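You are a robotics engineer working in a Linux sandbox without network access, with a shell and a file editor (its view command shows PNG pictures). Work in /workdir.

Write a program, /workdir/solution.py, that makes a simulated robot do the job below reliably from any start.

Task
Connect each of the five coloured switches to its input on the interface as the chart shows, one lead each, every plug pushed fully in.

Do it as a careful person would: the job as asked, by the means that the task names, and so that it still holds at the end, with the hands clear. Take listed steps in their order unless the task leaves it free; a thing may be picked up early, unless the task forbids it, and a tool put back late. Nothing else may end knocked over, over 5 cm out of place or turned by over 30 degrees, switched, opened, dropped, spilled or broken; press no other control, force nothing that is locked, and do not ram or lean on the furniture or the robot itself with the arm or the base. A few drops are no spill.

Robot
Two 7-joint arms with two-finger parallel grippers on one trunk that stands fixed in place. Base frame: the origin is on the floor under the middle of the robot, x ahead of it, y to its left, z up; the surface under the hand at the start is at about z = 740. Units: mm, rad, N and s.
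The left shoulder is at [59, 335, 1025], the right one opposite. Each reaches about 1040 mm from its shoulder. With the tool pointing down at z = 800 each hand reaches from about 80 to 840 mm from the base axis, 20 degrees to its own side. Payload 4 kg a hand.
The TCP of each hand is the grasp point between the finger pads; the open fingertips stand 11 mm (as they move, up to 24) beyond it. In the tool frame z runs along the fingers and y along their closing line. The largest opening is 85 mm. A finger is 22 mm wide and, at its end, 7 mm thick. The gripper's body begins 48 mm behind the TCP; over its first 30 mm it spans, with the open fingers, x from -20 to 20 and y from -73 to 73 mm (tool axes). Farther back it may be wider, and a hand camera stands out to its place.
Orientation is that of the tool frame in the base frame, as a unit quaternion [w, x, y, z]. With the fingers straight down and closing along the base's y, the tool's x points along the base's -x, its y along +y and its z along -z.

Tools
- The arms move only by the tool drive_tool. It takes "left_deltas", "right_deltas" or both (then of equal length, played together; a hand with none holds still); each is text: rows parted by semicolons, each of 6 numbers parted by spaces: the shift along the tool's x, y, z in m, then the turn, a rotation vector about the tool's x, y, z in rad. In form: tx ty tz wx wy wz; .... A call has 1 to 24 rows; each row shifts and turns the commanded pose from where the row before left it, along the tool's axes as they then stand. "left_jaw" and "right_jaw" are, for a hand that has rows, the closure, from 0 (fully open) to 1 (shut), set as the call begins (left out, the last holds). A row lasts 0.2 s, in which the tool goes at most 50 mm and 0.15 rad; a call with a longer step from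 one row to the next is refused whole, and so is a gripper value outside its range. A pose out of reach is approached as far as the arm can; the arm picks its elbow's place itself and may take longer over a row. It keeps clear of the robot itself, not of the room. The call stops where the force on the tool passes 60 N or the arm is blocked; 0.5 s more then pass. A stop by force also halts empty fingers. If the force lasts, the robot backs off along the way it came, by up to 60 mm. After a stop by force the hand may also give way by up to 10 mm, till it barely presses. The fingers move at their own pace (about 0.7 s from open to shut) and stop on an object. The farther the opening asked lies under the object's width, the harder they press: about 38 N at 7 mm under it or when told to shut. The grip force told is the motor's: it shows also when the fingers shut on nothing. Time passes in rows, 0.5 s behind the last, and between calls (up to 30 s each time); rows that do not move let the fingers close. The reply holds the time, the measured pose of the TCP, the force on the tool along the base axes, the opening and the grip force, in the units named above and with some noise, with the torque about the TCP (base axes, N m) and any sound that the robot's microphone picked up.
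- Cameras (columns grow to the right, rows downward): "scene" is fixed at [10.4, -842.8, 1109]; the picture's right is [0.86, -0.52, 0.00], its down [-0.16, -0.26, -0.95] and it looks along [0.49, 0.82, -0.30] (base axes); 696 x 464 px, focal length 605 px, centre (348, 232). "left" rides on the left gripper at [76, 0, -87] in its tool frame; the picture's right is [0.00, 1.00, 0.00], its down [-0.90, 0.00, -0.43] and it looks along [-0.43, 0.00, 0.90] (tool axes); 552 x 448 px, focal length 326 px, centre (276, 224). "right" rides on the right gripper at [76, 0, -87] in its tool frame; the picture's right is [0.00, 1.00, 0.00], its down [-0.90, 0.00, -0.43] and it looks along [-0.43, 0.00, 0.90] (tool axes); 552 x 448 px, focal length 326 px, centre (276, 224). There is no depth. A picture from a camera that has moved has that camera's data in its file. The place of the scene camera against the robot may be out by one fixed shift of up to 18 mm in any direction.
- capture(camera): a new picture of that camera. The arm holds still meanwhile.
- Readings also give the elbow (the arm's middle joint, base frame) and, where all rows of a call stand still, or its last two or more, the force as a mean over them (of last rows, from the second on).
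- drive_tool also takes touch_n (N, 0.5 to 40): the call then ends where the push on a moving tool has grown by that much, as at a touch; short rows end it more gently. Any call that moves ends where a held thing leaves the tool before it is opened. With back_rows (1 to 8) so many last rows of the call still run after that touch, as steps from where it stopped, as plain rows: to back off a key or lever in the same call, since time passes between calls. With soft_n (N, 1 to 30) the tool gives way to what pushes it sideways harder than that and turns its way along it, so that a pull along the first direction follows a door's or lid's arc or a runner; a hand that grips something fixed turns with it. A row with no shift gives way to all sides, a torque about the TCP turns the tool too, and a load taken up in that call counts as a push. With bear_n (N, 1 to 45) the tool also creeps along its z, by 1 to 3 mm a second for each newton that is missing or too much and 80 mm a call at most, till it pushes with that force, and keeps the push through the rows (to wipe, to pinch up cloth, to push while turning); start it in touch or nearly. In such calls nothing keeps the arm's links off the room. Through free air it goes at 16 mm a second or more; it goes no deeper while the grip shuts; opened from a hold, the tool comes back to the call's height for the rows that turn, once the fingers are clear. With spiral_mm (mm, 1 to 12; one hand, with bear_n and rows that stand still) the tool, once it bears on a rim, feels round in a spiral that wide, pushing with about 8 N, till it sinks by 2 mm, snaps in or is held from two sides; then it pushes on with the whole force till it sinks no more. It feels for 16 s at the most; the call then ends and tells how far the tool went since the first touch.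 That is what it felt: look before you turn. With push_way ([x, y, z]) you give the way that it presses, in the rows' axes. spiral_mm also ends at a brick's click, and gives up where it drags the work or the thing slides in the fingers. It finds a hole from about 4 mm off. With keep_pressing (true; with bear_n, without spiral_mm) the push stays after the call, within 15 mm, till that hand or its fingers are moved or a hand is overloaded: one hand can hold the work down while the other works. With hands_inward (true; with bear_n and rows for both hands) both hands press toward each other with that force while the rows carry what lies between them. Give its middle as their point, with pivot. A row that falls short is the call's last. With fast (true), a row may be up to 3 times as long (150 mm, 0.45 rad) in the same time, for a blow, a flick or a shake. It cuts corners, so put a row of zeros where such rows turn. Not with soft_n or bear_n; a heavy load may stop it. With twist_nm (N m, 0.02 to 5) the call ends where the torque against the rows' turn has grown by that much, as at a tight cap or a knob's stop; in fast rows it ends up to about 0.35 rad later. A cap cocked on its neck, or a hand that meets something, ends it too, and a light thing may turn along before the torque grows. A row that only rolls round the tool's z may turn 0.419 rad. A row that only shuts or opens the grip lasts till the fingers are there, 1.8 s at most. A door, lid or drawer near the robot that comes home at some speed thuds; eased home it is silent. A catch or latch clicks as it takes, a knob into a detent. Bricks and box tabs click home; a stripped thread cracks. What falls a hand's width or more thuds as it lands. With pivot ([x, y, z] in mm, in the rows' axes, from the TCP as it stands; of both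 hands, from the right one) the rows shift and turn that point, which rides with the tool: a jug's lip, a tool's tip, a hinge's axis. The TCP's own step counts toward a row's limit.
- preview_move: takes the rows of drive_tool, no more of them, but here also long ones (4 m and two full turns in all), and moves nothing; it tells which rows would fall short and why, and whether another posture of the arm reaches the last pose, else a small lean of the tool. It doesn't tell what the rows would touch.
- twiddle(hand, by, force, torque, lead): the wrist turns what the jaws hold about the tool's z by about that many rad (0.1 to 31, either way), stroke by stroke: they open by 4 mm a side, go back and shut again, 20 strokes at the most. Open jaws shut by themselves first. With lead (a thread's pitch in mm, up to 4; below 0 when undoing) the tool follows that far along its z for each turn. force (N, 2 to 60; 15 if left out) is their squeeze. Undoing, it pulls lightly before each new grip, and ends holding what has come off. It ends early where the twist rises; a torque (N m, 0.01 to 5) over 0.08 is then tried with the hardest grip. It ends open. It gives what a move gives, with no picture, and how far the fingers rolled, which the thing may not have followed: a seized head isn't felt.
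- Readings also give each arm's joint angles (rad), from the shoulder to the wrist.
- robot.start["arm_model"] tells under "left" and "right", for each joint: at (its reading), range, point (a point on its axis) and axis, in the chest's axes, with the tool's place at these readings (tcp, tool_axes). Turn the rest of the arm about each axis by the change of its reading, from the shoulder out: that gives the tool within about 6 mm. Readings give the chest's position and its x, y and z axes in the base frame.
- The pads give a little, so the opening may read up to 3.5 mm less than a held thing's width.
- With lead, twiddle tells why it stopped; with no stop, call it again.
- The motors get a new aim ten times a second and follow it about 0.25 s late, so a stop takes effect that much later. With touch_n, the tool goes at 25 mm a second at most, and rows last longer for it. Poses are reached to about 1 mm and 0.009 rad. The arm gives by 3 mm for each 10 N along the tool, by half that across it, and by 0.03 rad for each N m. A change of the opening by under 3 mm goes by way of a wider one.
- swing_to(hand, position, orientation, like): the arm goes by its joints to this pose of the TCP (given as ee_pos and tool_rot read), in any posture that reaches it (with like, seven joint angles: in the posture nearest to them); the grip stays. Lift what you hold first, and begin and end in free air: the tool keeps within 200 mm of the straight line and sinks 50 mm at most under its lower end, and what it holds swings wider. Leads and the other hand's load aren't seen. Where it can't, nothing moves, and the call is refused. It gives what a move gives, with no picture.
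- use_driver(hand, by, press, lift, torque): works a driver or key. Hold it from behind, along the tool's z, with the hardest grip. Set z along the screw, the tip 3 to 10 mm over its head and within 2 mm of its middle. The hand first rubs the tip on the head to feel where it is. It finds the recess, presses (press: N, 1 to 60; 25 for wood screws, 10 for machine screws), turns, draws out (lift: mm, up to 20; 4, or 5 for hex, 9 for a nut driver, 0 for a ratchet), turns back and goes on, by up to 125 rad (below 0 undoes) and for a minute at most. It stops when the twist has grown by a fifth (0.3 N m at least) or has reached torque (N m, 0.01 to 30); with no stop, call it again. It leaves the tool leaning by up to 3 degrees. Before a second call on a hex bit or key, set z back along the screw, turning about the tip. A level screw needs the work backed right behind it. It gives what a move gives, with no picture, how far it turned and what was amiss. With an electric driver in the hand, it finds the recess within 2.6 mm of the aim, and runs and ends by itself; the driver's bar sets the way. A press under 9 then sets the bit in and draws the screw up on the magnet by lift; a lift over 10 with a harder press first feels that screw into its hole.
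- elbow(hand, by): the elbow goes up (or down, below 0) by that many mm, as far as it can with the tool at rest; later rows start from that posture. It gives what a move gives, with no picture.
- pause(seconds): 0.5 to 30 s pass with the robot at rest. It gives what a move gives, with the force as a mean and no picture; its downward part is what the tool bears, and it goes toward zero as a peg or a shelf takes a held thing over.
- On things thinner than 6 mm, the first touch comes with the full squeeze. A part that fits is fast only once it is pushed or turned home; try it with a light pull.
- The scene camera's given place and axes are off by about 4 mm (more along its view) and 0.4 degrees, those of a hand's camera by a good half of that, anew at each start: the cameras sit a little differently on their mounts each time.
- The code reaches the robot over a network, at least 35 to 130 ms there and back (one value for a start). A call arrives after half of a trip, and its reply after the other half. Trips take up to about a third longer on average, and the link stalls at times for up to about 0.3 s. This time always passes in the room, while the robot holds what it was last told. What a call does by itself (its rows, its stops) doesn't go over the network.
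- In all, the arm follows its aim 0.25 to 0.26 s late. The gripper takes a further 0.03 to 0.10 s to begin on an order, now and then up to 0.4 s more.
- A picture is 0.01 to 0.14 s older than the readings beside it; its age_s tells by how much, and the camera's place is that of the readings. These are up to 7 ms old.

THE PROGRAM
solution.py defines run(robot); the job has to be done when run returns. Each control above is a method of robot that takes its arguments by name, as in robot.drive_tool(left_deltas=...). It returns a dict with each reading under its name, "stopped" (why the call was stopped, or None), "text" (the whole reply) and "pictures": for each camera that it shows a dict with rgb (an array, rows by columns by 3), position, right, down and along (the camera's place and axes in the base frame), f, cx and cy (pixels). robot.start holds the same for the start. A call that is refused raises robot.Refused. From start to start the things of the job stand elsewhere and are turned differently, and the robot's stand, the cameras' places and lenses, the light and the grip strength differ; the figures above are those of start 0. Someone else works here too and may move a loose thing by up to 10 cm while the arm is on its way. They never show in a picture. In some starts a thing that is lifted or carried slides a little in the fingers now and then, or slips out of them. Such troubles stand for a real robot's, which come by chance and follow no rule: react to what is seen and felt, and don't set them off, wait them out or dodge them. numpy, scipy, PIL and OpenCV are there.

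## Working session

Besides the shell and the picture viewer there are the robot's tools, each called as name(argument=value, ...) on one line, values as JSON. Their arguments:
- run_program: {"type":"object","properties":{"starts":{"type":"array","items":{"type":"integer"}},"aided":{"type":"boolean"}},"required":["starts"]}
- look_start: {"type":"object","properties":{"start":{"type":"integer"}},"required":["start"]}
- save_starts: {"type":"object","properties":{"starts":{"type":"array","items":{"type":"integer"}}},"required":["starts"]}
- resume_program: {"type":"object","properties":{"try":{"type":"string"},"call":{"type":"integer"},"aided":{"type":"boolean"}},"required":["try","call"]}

Start 0 reads:
clock: 0.0
left_ee_pos: [494.7, 225.3, 1041.6]
left_tool_rot: [0.0, 0.0, 1.0, 0.0]
left_wrist_force: [-0.2, 0.2, 0.3]
left_ft_torque: [0.01, -0.02, -0.02]
left_finger_gap: 85.2
left_grasp_force: 0.1
left_joint angles: [-0.206, 0.417, -0.665, 1.438, 0.258, 1.374, 2.674]
left_elbow: [221.6, 371.9, 1410.0]
right_ee_pos: [450.5, -91.9, 1064.8]
right_tool_rot: [0.0, 0.0, 1.0, 0.0]
right_wrist_force: [0.3, 0.2, 0.9]
right_ft_torque: [-0.02, 0.0, 0.02]
right_finger_gap: 85.2
right_grasp_force: 0.0
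right_joint angles: [0.279, 0.386, -0.405, 1.349, 0.15, 1.436, 2.464]
right_elbow: [212.7, -293.4, 1416.2]
chest position: [0.1, -0.1, 1024.9]
chest axes: [[1.0, -0.0002, 0.0], [0.0002, 1.0, 0.0], [0.0, 0.0, 1.0]]
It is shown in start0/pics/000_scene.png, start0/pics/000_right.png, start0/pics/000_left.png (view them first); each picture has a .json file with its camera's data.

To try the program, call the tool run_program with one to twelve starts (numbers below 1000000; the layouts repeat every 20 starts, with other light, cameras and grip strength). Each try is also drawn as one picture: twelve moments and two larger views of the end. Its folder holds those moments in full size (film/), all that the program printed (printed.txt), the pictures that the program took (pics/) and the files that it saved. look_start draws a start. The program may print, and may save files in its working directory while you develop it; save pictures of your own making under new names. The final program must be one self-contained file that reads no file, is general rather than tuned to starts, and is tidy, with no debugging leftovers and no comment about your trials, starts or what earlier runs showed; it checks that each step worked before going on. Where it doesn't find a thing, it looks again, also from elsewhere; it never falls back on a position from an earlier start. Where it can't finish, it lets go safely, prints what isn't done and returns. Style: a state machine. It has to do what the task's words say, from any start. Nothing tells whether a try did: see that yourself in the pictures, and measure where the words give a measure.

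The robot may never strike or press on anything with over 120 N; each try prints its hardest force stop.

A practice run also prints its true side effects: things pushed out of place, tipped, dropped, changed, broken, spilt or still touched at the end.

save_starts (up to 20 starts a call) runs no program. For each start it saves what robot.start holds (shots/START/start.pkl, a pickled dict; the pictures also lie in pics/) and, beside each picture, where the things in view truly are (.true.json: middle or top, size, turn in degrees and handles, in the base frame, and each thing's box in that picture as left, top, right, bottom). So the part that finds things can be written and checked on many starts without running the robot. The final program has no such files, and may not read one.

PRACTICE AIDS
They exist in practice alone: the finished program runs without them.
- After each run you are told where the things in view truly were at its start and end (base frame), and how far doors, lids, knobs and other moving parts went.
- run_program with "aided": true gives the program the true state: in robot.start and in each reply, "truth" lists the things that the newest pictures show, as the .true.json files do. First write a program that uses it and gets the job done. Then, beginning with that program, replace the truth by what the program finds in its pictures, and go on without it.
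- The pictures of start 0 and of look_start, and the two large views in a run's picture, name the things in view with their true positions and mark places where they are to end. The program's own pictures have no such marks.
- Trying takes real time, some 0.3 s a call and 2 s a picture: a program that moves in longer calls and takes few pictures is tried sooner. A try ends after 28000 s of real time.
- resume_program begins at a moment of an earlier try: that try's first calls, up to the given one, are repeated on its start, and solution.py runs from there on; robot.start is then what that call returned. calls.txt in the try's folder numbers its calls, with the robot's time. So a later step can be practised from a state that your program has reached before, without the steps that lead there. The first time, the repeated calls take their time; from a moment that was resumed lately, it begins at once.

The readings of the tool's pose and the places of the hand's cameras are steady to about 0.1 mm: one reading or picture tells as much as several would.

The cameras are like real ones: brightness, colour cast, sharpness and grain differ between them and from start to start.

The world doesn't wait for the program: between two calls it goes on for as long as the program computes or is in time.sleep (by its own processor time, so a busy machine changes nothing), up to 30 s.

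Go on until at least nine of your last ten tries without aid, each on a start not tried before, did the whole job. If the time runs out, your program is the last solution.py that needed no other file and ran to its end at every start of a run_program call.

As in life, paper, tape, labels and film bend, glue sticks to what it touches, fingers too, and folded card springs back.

```bash
cd /workdir; ls -laR . | head -50; cat start0/pics/*.json; nproc; free -g; python3 -c "import numpy, scipy, cv2, PIL, sys; print(sys.version, numpy.__version__, scipy.__version__, cv2.__version__, PIL.__version__)"; pip list 2>/dev/null
```

```text
.:
total 16
drwxr-xr-x  4 agent agent 4096 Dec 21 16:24 .
drwxr-xr-x 22 root  root  4096 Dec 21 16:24 ..
drwxr-xr-x  2 agent agent 4096 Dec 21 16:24 pics
drwxr-xr-x  3 agent agent 4096 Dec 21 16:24 start0

./pics:
total 8
drwxr-xr-x 2 agent agent 4096 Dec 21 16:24 .
drwxr-xr-x 4 agent agent 4096 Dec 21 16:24 ..

./start0:
total 12
drwxr-xr-x 3 agent agent 4096 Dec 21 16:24 .
drwxr-xr-x 4 agent agent 4096 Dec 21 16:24 ..
drwxr-xr-x 2 agent agent 4096 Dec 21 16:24 pics

./start0/pics:
total 1000
drwxr-xr-x 2 agent agent   4096 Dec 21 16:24 .
drwxr-xr-x 3 agent agent   4096 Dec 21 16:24 ..
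-rw-r--r-- 1 agent agent    191 Jan  1  1970 000_left.json
-rw-r--r-- 1 agent agent 294371 Jan  1  1970 000_left.png
-rw-r--r-- 1 agent agent    194 Jan  1  1970 000_right.json
-rw-r--r-- 1 agent agent 300819 Jan  1  1970 000_right.png
-rw-r--r-- 1 agent agent    194 Jan  1  1970 000_scene.json
-rw-r--r-- 1 agent agent 403557 Jan  1  1970 000_scene.png
{"position": [418.6, 225.3, 1128.8], "right": [0.0008, 1.0, -0.0], "down": [0.9023, -0.0007, 0.4312], "along": [0.4312, -0.0004, -0.9023], "f": 326.0, "cx": 276.0, "cy": 224.0, "age_s": 0.04}{"position": [375.0, -91.8, 1151.6], "right": [0.0011, 1.0, 0.0004], "down": [0.9022, -0.0012, 0.4314], "along": [0.4314, -0.0001, -0.9022], "f": 326.0, "cx": 276.0, "cy": 224.0, "age_s": 0.038}{"position": [10.4, -842.8, 1109.0], "right": [0.8563, -0.5165, 0.0], "down": [-0.1556, -0.258, -0.9535], "along": [0.4925, 0.8165, -0.3013], "f": 605.3, "cx": 348.0, "cy": 232.0, "age_s": 0.09}2
               total        used        free      shared  buff/cache   available
Mem:               3           0           3           0           0           3
Swap:              0           0           0
3.13.15 (main, Aug  5 2026, 12:25:43) [GCC 15.3.0] 2.3.5 1.16.1 4.12.0 12.3.0
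```

View /workdir/start0/pics/000_scene.png

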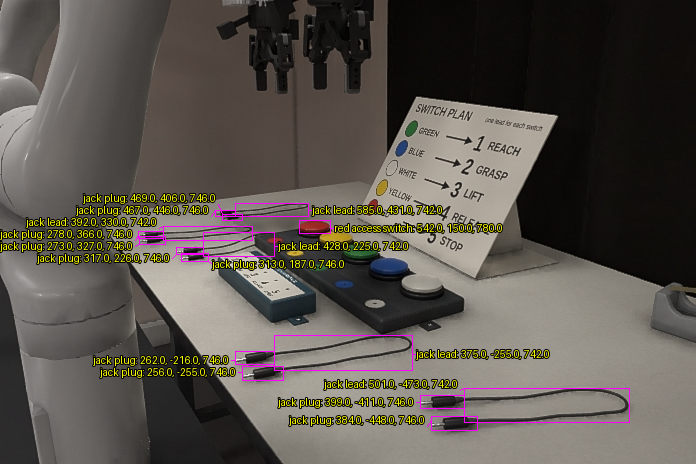

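View /workdir/start0/pics/000_right.png

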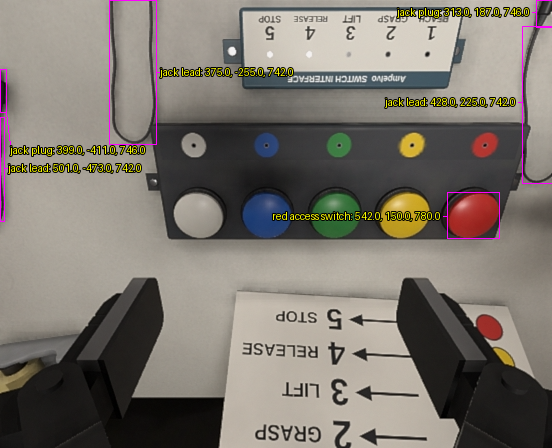

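View /workdir/start0/pics/000_left.png

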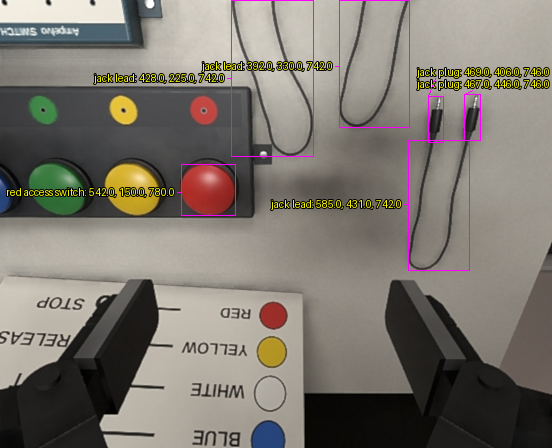

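save_starts(starts=[0,1,2,3,4,5,6,7,8,9,10,11,12,13,14,15,16,17,18,19])

```text
shots/0: start.pkl, pics/000_scene.true.json, pics/000_right.true.json, pics/000_left.true.json
shots/1: start.pkl, pics/000_scene.true.json, pics/000_right.true.json, pics/000_left.true.json
shots/2: start.pkl, pics/000_scene.true.json, pics/000_right.true.json, pics/000_left.true.json
shots/3: start.pkl, pics/000_scene.true.json, pics/000_right.true.json, pics/000_left.true.json
shots/4: start.pkl, pics/000_scene.true.json, pics/000_right.true.json, pics/000_left.true.json
shots/5: start.pkl, pics/000_scene.true.json, pics/000_right.true.json, pics/000_left.true.json
shots/6: start.pkl, pics/000_scene.true.json, pics/000_right.true.json, pics/000_left.true.json
shots/7: start.pkl, pics/000_scene.true.json, pics/000_right.true.json, pics/000_left.true.json
shots/8: start.pkl, pics/000_scene.true.json, pics/000_right.true.json, pics/000_left.true.json
shots/9: start.pkl, pics/000_scene.true.json, pics/000_right.true.json, pics/000_left.true.json
shots/10: start.pkl, pics/000_scene.true.json, pics/000_right.true.json, pics/000_left.true.json
shots/11: start.pkl, pics/000_scene.true.json, pics/000_right.true.json, pics/000_left.true.json
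shots/12: start.pkl, pics/000_scene.true.json, pics/000_right.true.json, pics/000_left.true.json
shots/13: start.pkl, pics/000_scene.true.json, pics/000_right.true.json, pics/000_left.true.json
shots/14: start.pkl, pics/000_scene.true.json, pics/000_right.true.json, pics/000_left.true.json
shots/15: start.pkl, pics/000_scene.true.json, pics/000_right.true.json, pics/000_left.true.json
shots/16: start.pkl, pics/000_scene.true.json, pics/000_right.true.json, pics/000_left.true.json
shots/17: start.pkl, pics/000_scene.true.json, pics/000_right.true.json, pics/000_left.true.json
shots/18: start.pkl, pics/000_scene.true.json, pics/000_right.true.json, pics/000_left.true.json
shots/19: start.pkl, pics/000_scene.true.json, pics/000_right.true.json, pics/000_left.true.json
```

```bash
cd /workdir; ls -la shots/0 shots/0/pics; cat shots/0/pics/*.true.json; python3 -c "
import pickle
d=pickle.load(open('shots/0/start.pkl','rb'))
for k,v in d.items():
    if k=='pictures':
        for c,p in v.items(): print(c,{a:(b if a!='rgb' else b.shape) for a,b in p.items()})
    else: print(k,repr(v))
"
```

```text
shots/0:
total 2412
drwxr-xr-x  3 agent agent    4096 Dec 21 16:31 .
drwxr-xr-x 22 agent agent    4096 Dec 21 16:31 ..
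drwxr-xr-x  2 agent agent    4096 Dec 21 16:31 pics
-rw-r--r--  1 agent agent 2457285 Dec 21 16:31 start.pkl

shots/0/pics:
total 1008
drwxr-xr-x 2 agent agent   4096 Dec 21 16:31 .
drwxr-xr-x 3 agent agent   4096 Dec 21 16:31 ..
-rw-r--r-- 1 agent agent    191 Jan  1  1970 000_left.json
-rw-r--r-- 1 agent agent 296751 Jan  1  1970 000_left.png
-rw-r--r-- 1 agent agent   2667 Jan  1  1970 000_left.true.json
-rw-r--r-- 1 agent agent    194 Jan  1  1970 000_right.json
-rw-r--r-- 1 agent agent 301728 Jan  1  1970 000_right.png
-rw-r--r-- 1 agent agent   2658 Jan  1  1970 000_right.true.json
-rw-r--r-- 1 agent agent    194 Jan  1  1970 000_scene.json
-rw-r--r-- 1 agent agent 393964 Jan  1  1970 000_scene.png
-rw-r--r-- 1 agent agent   2963 Jan  1  1970 000_scene.true.json
{"time_s": 0.0, "things": [{"name": "jack lead", "centre": [585.0, 431.0, 742.0], "corners": [[665.0, 417.0, 742.0], [664.0, 446.0, 742.0], [489.0, 447.0, 746.0], [491.0, 407.0, 746.0]], "top_z": 746.0, "box": [408, 140, 469, 270]}, {"name": "jack plug", "centre": [467.0, 446.0, 746.0], "size": [12.0, 12.0, 49.0], "yaw": 82.0, "tilt": 90, "foot_top_z": [740.0, 752.0], "box": [464, 94, 480, 140]}, {"name": "jack plug", "centre": [469.0, 406.0, 746.0], "size": [12.0, 12.0, 49.0], "yaw": 57.0, "tilt": 90, "foot_top_z": [740.0, 752.0], "box": [428, 96, 443, 142]}, {"name": "jack lead", "centre": [392.0, 330.0, 742.0], "corners": [[472.0, 331.0, 742.0], [300.0, 363.0, 746.0], [295.0, 324.0, 746.0], [468.0, 303.0, 742.0]], "top_z": 746.0, "box": [339, 0, 409, 127]}, {"name": "jack plug", "centre": [278.0, 366.0, 746.0], "size": [12.0, 12.0, 49.0], "yaw": 72.0, "tilt": 90, "foot_top_z": [740.0, 752.0]}, {"name": "jack plug", "centre": [273.0, 327.0, 746.0], "size": [12.0, 12.0, 49.0], "yaw": 46.0, "tilt": 90, "foot_top_z":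 [740.0, 752.0]}, {"name": "jack lead", "centre": [428.0, 225.0, 742.0], "corners": [[508.0, 236.0, 742.0], [496.0, 263.0, 742.0], [339.0, 224.0, 746.0], [335.0, 184.0, 746.0]], "top_z": 746.0, "box": [231, 0, 313, 156]}, {"name": "jack plug", "centre": [317.0, 226.0, 746.0], "size": [12.0, 12.0, 49.0], "yaw": 74.0, "tilt": 90, "foot_top_z": [740.0, 752.0]}, {"name": "jack plug", "centre": [313.0, 187.0, 746.0], "size": [12.0, 12.0, 49.0], "yaw": 61.0, "tilt": 90, "foot_top_z": [740.0, 752.0]}, {"name": "jack lead", "centre": [375.0, -255.0, 742.0], "corners": [[455.0, -257.0, 742.0], [284.0, -219.0, 746.0], [278.0, -259.0, 746.0], [450.0, -285.0, 742.0]], "top_z": 746.0}, {"name": "jack plug", "centre": [262.0, -216.0, 746.0], "size": [12.0, 12.0, 49.0], "yaw": 71.0, "tilt": 90, "foot_top_z": [740.0, 752.0]}, {"name": "jack plug", "centre": [256.0, -255.0, 746.0], "size": [12.0, 12.0, 49.0], "yaw": 53.0, "tilt": 90, "foot_top_z": [740.0, 752.0]}, {"name": "jack lead", "centre": [501.0, -473.0, 742.0], "corners": [[579.0, -491.0, 742.0], [420.0, -419.0, 746.0], [405.0, -456.0, 746.0], [569.0, -517.0, 742.0]], "top_z": 746.0}, {"name": "jack plug", "centre": [399.0, -411.0, 746.0], "size": [12.0, 12.0, 49.0], "yaw": 58.0, "tilt": 90, "foot_top_z": [740.0, 752.0]}, {"name": "jack plug", "centre": [384.0, -448.0, 746.0], "size": [12.0, 12.0, 49.0], "yaw": 33.0, "tilt": 90, "foot_top_z": [740.0, 752.0]}, {"name": "red access switch", "centre": [542.0, 150.0, 780.0], "handles": [[542.0, 150.0, 787.0]], "moves": "slides", "axis": [0.0, 0.0, -1.0], "now": -0.0, "shut_open": [0.0, 3.0], "box": [181, 164, 235, 215]}]}{"time_s": 0.0, "things": [{"name": "jack lead", "centre": [585.0, 431.0, 742.0], "corners": [[665.0, 417.0, 742.0], [664.0, 446.0, 742.0], [489.0, 447.0, 746.0], [491.0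, 407.0, 746.0]], "top_z": 746.0}, {"name": "jack plug", "centre": [467.0, 446.0, 746.0], "size": [12.0, 12.0, 49.0], "yaw": 82.0, "tilt": 90, "foot_top_z": [740.0, 752.0]}, {"name": "jack plug", "centre": [469.0, 406.0, 746.0], "size": [12.0, 12.0, 49.0], "yaw": 57.0, "tilt": 90, "foot_top_z": [740.0, 752.0]}, {"name": "jack lead", "centre": [392.0, 330.0, 742.0], "corners": [[472.0, 331.0, 742.0], [300.0, 363.0, 746.0], [295.0, 324.0, 746.0], [468.0, 303.0, 742.0]], "top_z": 746.0}, {"name": "jack plug", "centre": [278.0, 366.0, 746.0], "size": [12.0, 12.0, 49.0], "yaw": 72.0, "tilt": 90, "foot_top_z": [740.0, 752.0]}, {"name": "jack plug", "centre": [273.0, 327.0, 746.0], "size": [12.0, 12.0, 49.0], "yaw": 46.0, "tilt": 90, "foot_top_z": [740.0, 752.0]}, {"name": "jack lead", "centre": [428.0, 225.0, 742.0], "corners": [[508.0, 236.0, 742.0], [496.0, 263.0, 742.0], [339.0, 224.0, 746.0], [335.0, 184.0, 746.0]], "top_z": 746.0, "box": [522, 26, 552, 183]}, {"name": "jack plug", "centre": [317.0, 226.0, 746.0], "size": [12.0, 12.0, 49.0], "yaw": 74.0, "tilt": 90, "foot_top_z": [740.0, 752.0]}, {"name": "jack plug", "centre": [313.0, 187.0, 746.0], "size": [12.0, 12.0, 49.0], "yaw": 61.0, "tilt": 90, "foot_top_z": [740.0, 752.0], "box": [536, 0, 552, 27]}, {"name": "jack lead", "centre": [375.0, -255.0, 742.0], "corners": [[455.0, -257.0, 742.0], [284.0, -219.0, 746.0], [278.0, -259.0, 746.0], [450.0, -285.0, 742.0]], "top_z": 746.0, "box": [109, 0, 156, 144]}, {"name": "jack plug", "centre": [262.0, -216.0, 746.0], "size": [12.0, 12.0, 49.0], "yaw": 71.0, "tilt": 90, "foot_top_z": [740.0, 752.0]}, {"name": "jack plug", "centre": [256.0, -255.0, 746.0], "size": [12.0, 12.0, 49.0], "yaw": 53.0, "tilt": 90, "foot_top_z": [740.0, 752.0]}, {"name": "jack lead", "centre": [501.0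, -473.0, 742.0], "corners": [[579.0, -491.0, 742.0], [420.0, -419.0, 746.0], [405.0, -456.0, 746.0], [569.0, -517.0, 742.0]], "top_z": 746.0, "box": [0, 117, 4, 221]}, {"name": "jack plug", "centre": [399.0, -411.0, 746.0], "size": [12.0, 12.0, 49.0], "yaw": 58.0, "tilt": 90, "foot_top_z": [740.0, 752.0], "box": [0, 69, 6, 112]}, {"name": "jack plug", "centre": [384.0, -448.0, 746.0], "size": [12.0, 12.0, 49.0], "yaw": 33.0, "tilt": 90, "foot_top_z": [740.0, 752.0]}, {"name": "red access switch", "centre": [542.0, 150.0, 780.0], "handles": [[542.0, 150.0, 787.0]], "moves": "slides", "axis": [0.0, 0.0, -1.0], "now": -0.0, "shut_open": [0.0, 3.0], "box": [447, 192, 499, 238]}]}{"time_s": 0.0, "things": [{"name": "jack lead", "centre": [585.0, 431.0, 742.0], "corners": [[665.0, 417.0, 742.0], [664.0, 446.0, 742.0], [489.0, 447.0, 746.0], [491.0, 407.0, 746.0]], "top_z": 746.0, "box": [235, 203, 308, 216]}, {"name": "jack plug", "centre": [467.0, 446.0, 746.0], "size": [12.0, 12.0, 49.0], "yaw": 82.0, "tilt": 90, "foot_top_z": [740.0, 752.0], "box": [215, 210, 235, 216]}, {"name": "jack plug", "centre": [469.0, 406.0, 746.0], "size": [12.0, 12.0, 49.0], "yaw": 57.0, "tilt": 90, "foot_top_z": [740.0, 752.0], "box": [222, 214, 242, 220]}, {"name": "jack lead", "centre": [392.0, 330.0, 742.0], "corners": [[472.0, 331.0, 742.0], [300.0, 363.0, 746.0], [295.0, 324.0, 746.0], [468.0, 303.0, 742.0]], "top_z": 746.0, "box": [163, 226, 252, 240]}, {"name": "jack plug", "centre": [278.0, 366.0, 746.0], "size": [12.0, 12.0, 49.0], "yaw": 72.0, "tilt": 90, "foot_top_z": [740.0, 752.0], "box": [138, 231, 163, 238]}, {"name": "jack plug", "centre": [273.0, 327.0, 746.0], "size": [12.0, 12.0, 49.0], "yaw": 46.0, "tilt": 90, "foot_top_z": [740.0, 752.0], "box": [139, 236, 165, 244]}, {"name":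 "jack lead", "centre": [428.0, 225.0, 742.0], "corners": [[508.0, 236.0, 742.0], [496.0, 263.0, 742.0], [339.0, 224.0, 746.0], [335.0, 184.0, 746.0]], "top_z": 746.0, "box": [203, 232, 274, 256]}, {"name": "jack plug", "centre": [317.0, 226.0, 746.0], "size": [12.0, 12.0, 49.0], "yaw": 74.0, "tilt": 90, "foot_top_z": [740.0, 752.0], "box": [176, 247, 203, 254]}, {"name": "jack plug", "centre": [313.0, 187.0, 746.0], "size": [12.0, 12.0, 49.0], "yaw": 61.0, "tilt": 90, "foot_top_z": [740.0, 752.0], "box": [181, 253, 208, 261]}, {"name": "jack lead", "centre": [375.0, -255.0, 742.0], "corners": [[455.0, -257.0, 742.0], [284.0, -219.0, 746.0], [278.0, -259.0, 746.0], [450.0, -285.0, 742.0]], "top_z": 746.0, "box": [274, 335, 412, 370]}, {"name": "jack plug", "centre": [262.0, -216.0, 746.0], "size": [12.0, 12.0, 49.0], "yaw": 71.0, "tilt": 90, "foot_top_z": [740.0, 752.0], "box": [235, 351, 274, 364]}, {"name": "jack plug", "centre": [256.0, -255.0, 746.0], "size": [12.0, 12.0, 49.0], "yaw": 53.0, "tilt": 90, "foot_top_z": [740.0, 752.0], "box": [242, 366, 283, 380]}, {"name": "jack lead", "centre": [501.0, -473.0, 742.0], "corners": [[579.0, -491.0, 742.0], [420.0, -419.0, 746.0], [405.0, -456.0, 746.0], [569.0, -517.0, 742.0]], "top_z": 746.0, "box": [464, 388, 629, 422]}, {"name": "jack plug", "centre": [399.0, -411.0, 746.0], "size": [12.0, 12.0, 49.0], "yaw": 58.0, "tilt": 90, "foot_top_z": [740.0, 752.0], "box": [420, 395, 464, 408]}, {"name": "jack plug", "centre": [384.0, -448.0, 746.0], "size": [12.0, 12.0, 49.0], "yaw": 33.0, "tilt": 90, "foot_top_z": [740.0, 752.0], "box": [431, 416, 477, 430]}, {"name": "red access switch", "centre": [542.0, 150.0, 780.0], "handles": [[542.0, 150.0, 787.0]], "moves": "slides", "axis": [0.0, 0.0, -1.0], "now": -0.0, "shut_open":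 [0.0, 3.0], "box": [299, 220, 330, 233]}]}stopped None
text 'clock: 0.0\nleft_ee_pos: [494.7, 225.3, 1041.6]\nleft_tool_rot: [0.0, 0.0, 1.0, 0.0]\nleft_wrist_force: [-0.2, 0.2, 0.3]\nleft_ft_torque: [0.01, -0.02, -0.02]\nleft_finger_gap: 85.2\nleft_grasp_force: 0.1\nleft_joint angles: [-0.206, 0.417, -0.665, 1.438, 0.258, 1.374, 2.674]\nleft_elbow: [221.6, 371.9, 1410.0]\nright_ee_pos: [450.5, -91.9, 1064.8]\nright_tool_rot: [0.0, 0.0, 1.0, 0.0]\nright_wrist_force: [0.3, 0.2, 0.9]\nright_ft_torque: [-0.02, 0.0, 0.02]\nright_finger_gap: 85.2\nright_grasp_force: 0.0\nright_joint angles: [0.279, 0.386, -0.405, 1.349, 0.15, 1.436, 2.464]\nright_elbow: [212.7, -293.4, 1416.2]\nchest position: [0.1, -0.1, 1024.9]\nchest axes: [[1.0, -0.0002, 0.0], [0.0002, 1.0, 0.0], [0.0, 0.0, 1.0]]'
clock 0.0
left_ee_pos [494.7, 225.3, 1041.6]
left_tool_rot [0.0, 0.0, 1.0, 0.0]
left_wrist_force [-0.2, 0.2, 0.3]
left_ft_torque [0.01, -0.02, -0.02]
left_finger_gap 85.2
left_grasp_force 0.1
left_joint angles [-0.206, 0.417, -0.665, 1.438, 0.258, 1.374, 2.674]
left_elbow [221.6, 371.9, 1410.0]
right_ee_pos [450.5, -91.9, 1064.8]
right_tool_rot [0.0, 0.0, 1.0, 0.0]
right_wrist_force [0.3, 0.2, 0.9]
right_ft_torque [-0.02, 0.0, 0.02]
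right_finger_gap 85.2
right_grasp_force 0.0
right_joint angles [0.279, 0.386, -0.405, 1.349, 0.15, 1.436, 2.464]
right_elbow [212.7, -293.4, 1416.2]
chest position [0.1, -0.1, 1024.9]
chest axes [[1.0, -0.0002, 0.0], [0.0002, 1.0, 0.0], [0.0, 0.0, 1.0]]
scene {'position': array([  10.4, -842.8, 1109. ]), 'right': array([ 0.8563, -0.5165,  0.    ]), 'down': array([-0.1556, -0.258 , -0.9535]), 'along': array([ 0.4925,  0.8165, -0.3013]), 'f': 605.3, 'cx': 348.0, 'cy': 232.0, 'age_s': 0.09, 'rgb': (464, 696, 3)}
right {'position': array([ 375. ,  -91.8, 1151.6]), 'right': array([1.1e-03, 1.0e+00, 4.0e-04]), 'down': array([ 0.9022, -0.0012,  0.4314]), 'along': array([ 4.314e-01, -1.000e-04, -9.022e-01]), 'f': 326.0, 'cx': 276.0, 'cy': 224.0, 'age_s': 0.038, 'rgb': (448, 552, 3)}
left {'position': array([ 418.6,  225.3, 1128.8]), 'right': array([ 8.e-04,  1.e+00, -0.e+00]), 'down': array([ 9.023e-01, -7.000e-04,  4.312e-01]), 'along': array([ 4.312e-01, -4.000e-04, -9.023e-01]), 'f': 326.0, 'cx': 276.0, 'cy': 224.0, 'age_s': 0.04, 'rgb': (448, 552, 3)}
arm_model {'left': {'at': [-0.20525, 0.41731, -0.66532, 1.43885, 0.25796, 1.37375, 2.67315], 'range': [[-3.05433, 3.05433], [-2.19911, 2.19911], [-3.05433, 3.05433], [0.03491, 2.53073], [-3.05433, 3.05433], [-2.04204, 2.04204], [-3.05433, 3.05433]], 'point': [[60.0, 330.0, -128.4], [58.9, 335.3, 0.0], [141.1, 358.9, 192.3], [222.0, 370.6, 386.3], [401.9, 272.7, 347.0], [494.5, 225.6, 326.3], [494.4, 225.4, 158.8]], 'axis': [[0.0, 0.0, -1.0], [-0.2038, 0.979, 0.0], [0.3967, 0.0826, 0.9142], [0.3921, 0.8853, -0.2501], [0.875, -0.4429, -0.1958], [0.4516, 0.8922, 0.0], [0.0, 0.0, -1.0]], 'slides': [False, False, False, False, False, False, False], 'tcp': [494.4, 225.4, 16.8], 'tool_axes': [[-1.0, 0.0002, 0.0], [0.0002, 1.0, 0.0], [0.0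, 0.0, -1.0]]}, 'right': {'at': [0.27978, 0.38642, -0.40439, 1.34862, 0.1501, 1.43641, 2.46406], 'range': [[-3.05433, 3.05433], [-2.19911, 2.19911], [-3.05433, 3.05433], [0.03491, 2.53073], [-3.05433, 3.05433], [-2.04204, 2.04204], [-3.05433, 3.05433]], 'point': [[60.0, -330.0, -128.4], [61.5, -335.2, 0.0], [139.4, -319.4, 194.9], [211.8, -292.5, 390.7], [368.9, -158.1, 363.7], [450.6, -92.1, 349.6], [450.5, -92.0, 182.1]], 'axis': [[0.0, 0.0, 1.0], [-0.2761, 0.9611, 0.0], [-0.3622, -0.104, -0.9263], [-0.6041, 0.783, 0.1483], [-0.7722, -0.6211, 0.1338], [-0.6268, 0.7792, 0.0], [-0.0002, -0.0002, 1.0]], 'slides': [False, False, False, False, False, False, False], 'tcp': [450.5, -91.9, 40.1], 'tool_axes': [[-1.0, 0.0002, -0.0002], [0.0002, 1.0, 0.0002], [0.0002, 0.0002, -1.0]]}}
```

```bash
cd /workdir; mkdir -p tmp; cat > tmp/mont.py <<'E'
import pickle, numpy as np
from PIL import Image
for g in range(5):
    rows=[]
    for s in range(g*4,g*4+4):
        d=pickle.load(open(f'shots/{s}/start.pkl','rb'))
        ims=[d['pictures'][c]['rgb'] for c in ('scene','right','left')]
        ims=[np.pad(i,((0,464-i.shape[0]),(0,0),(0,0))) for i in ims]
        rows.append(np.hstack(ims))
    Image.fromarray(np.vstack(rows)).save(f'tmp/m{g}.png')
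E
python3 tmp/mont.py
```

```text
(no output)
```

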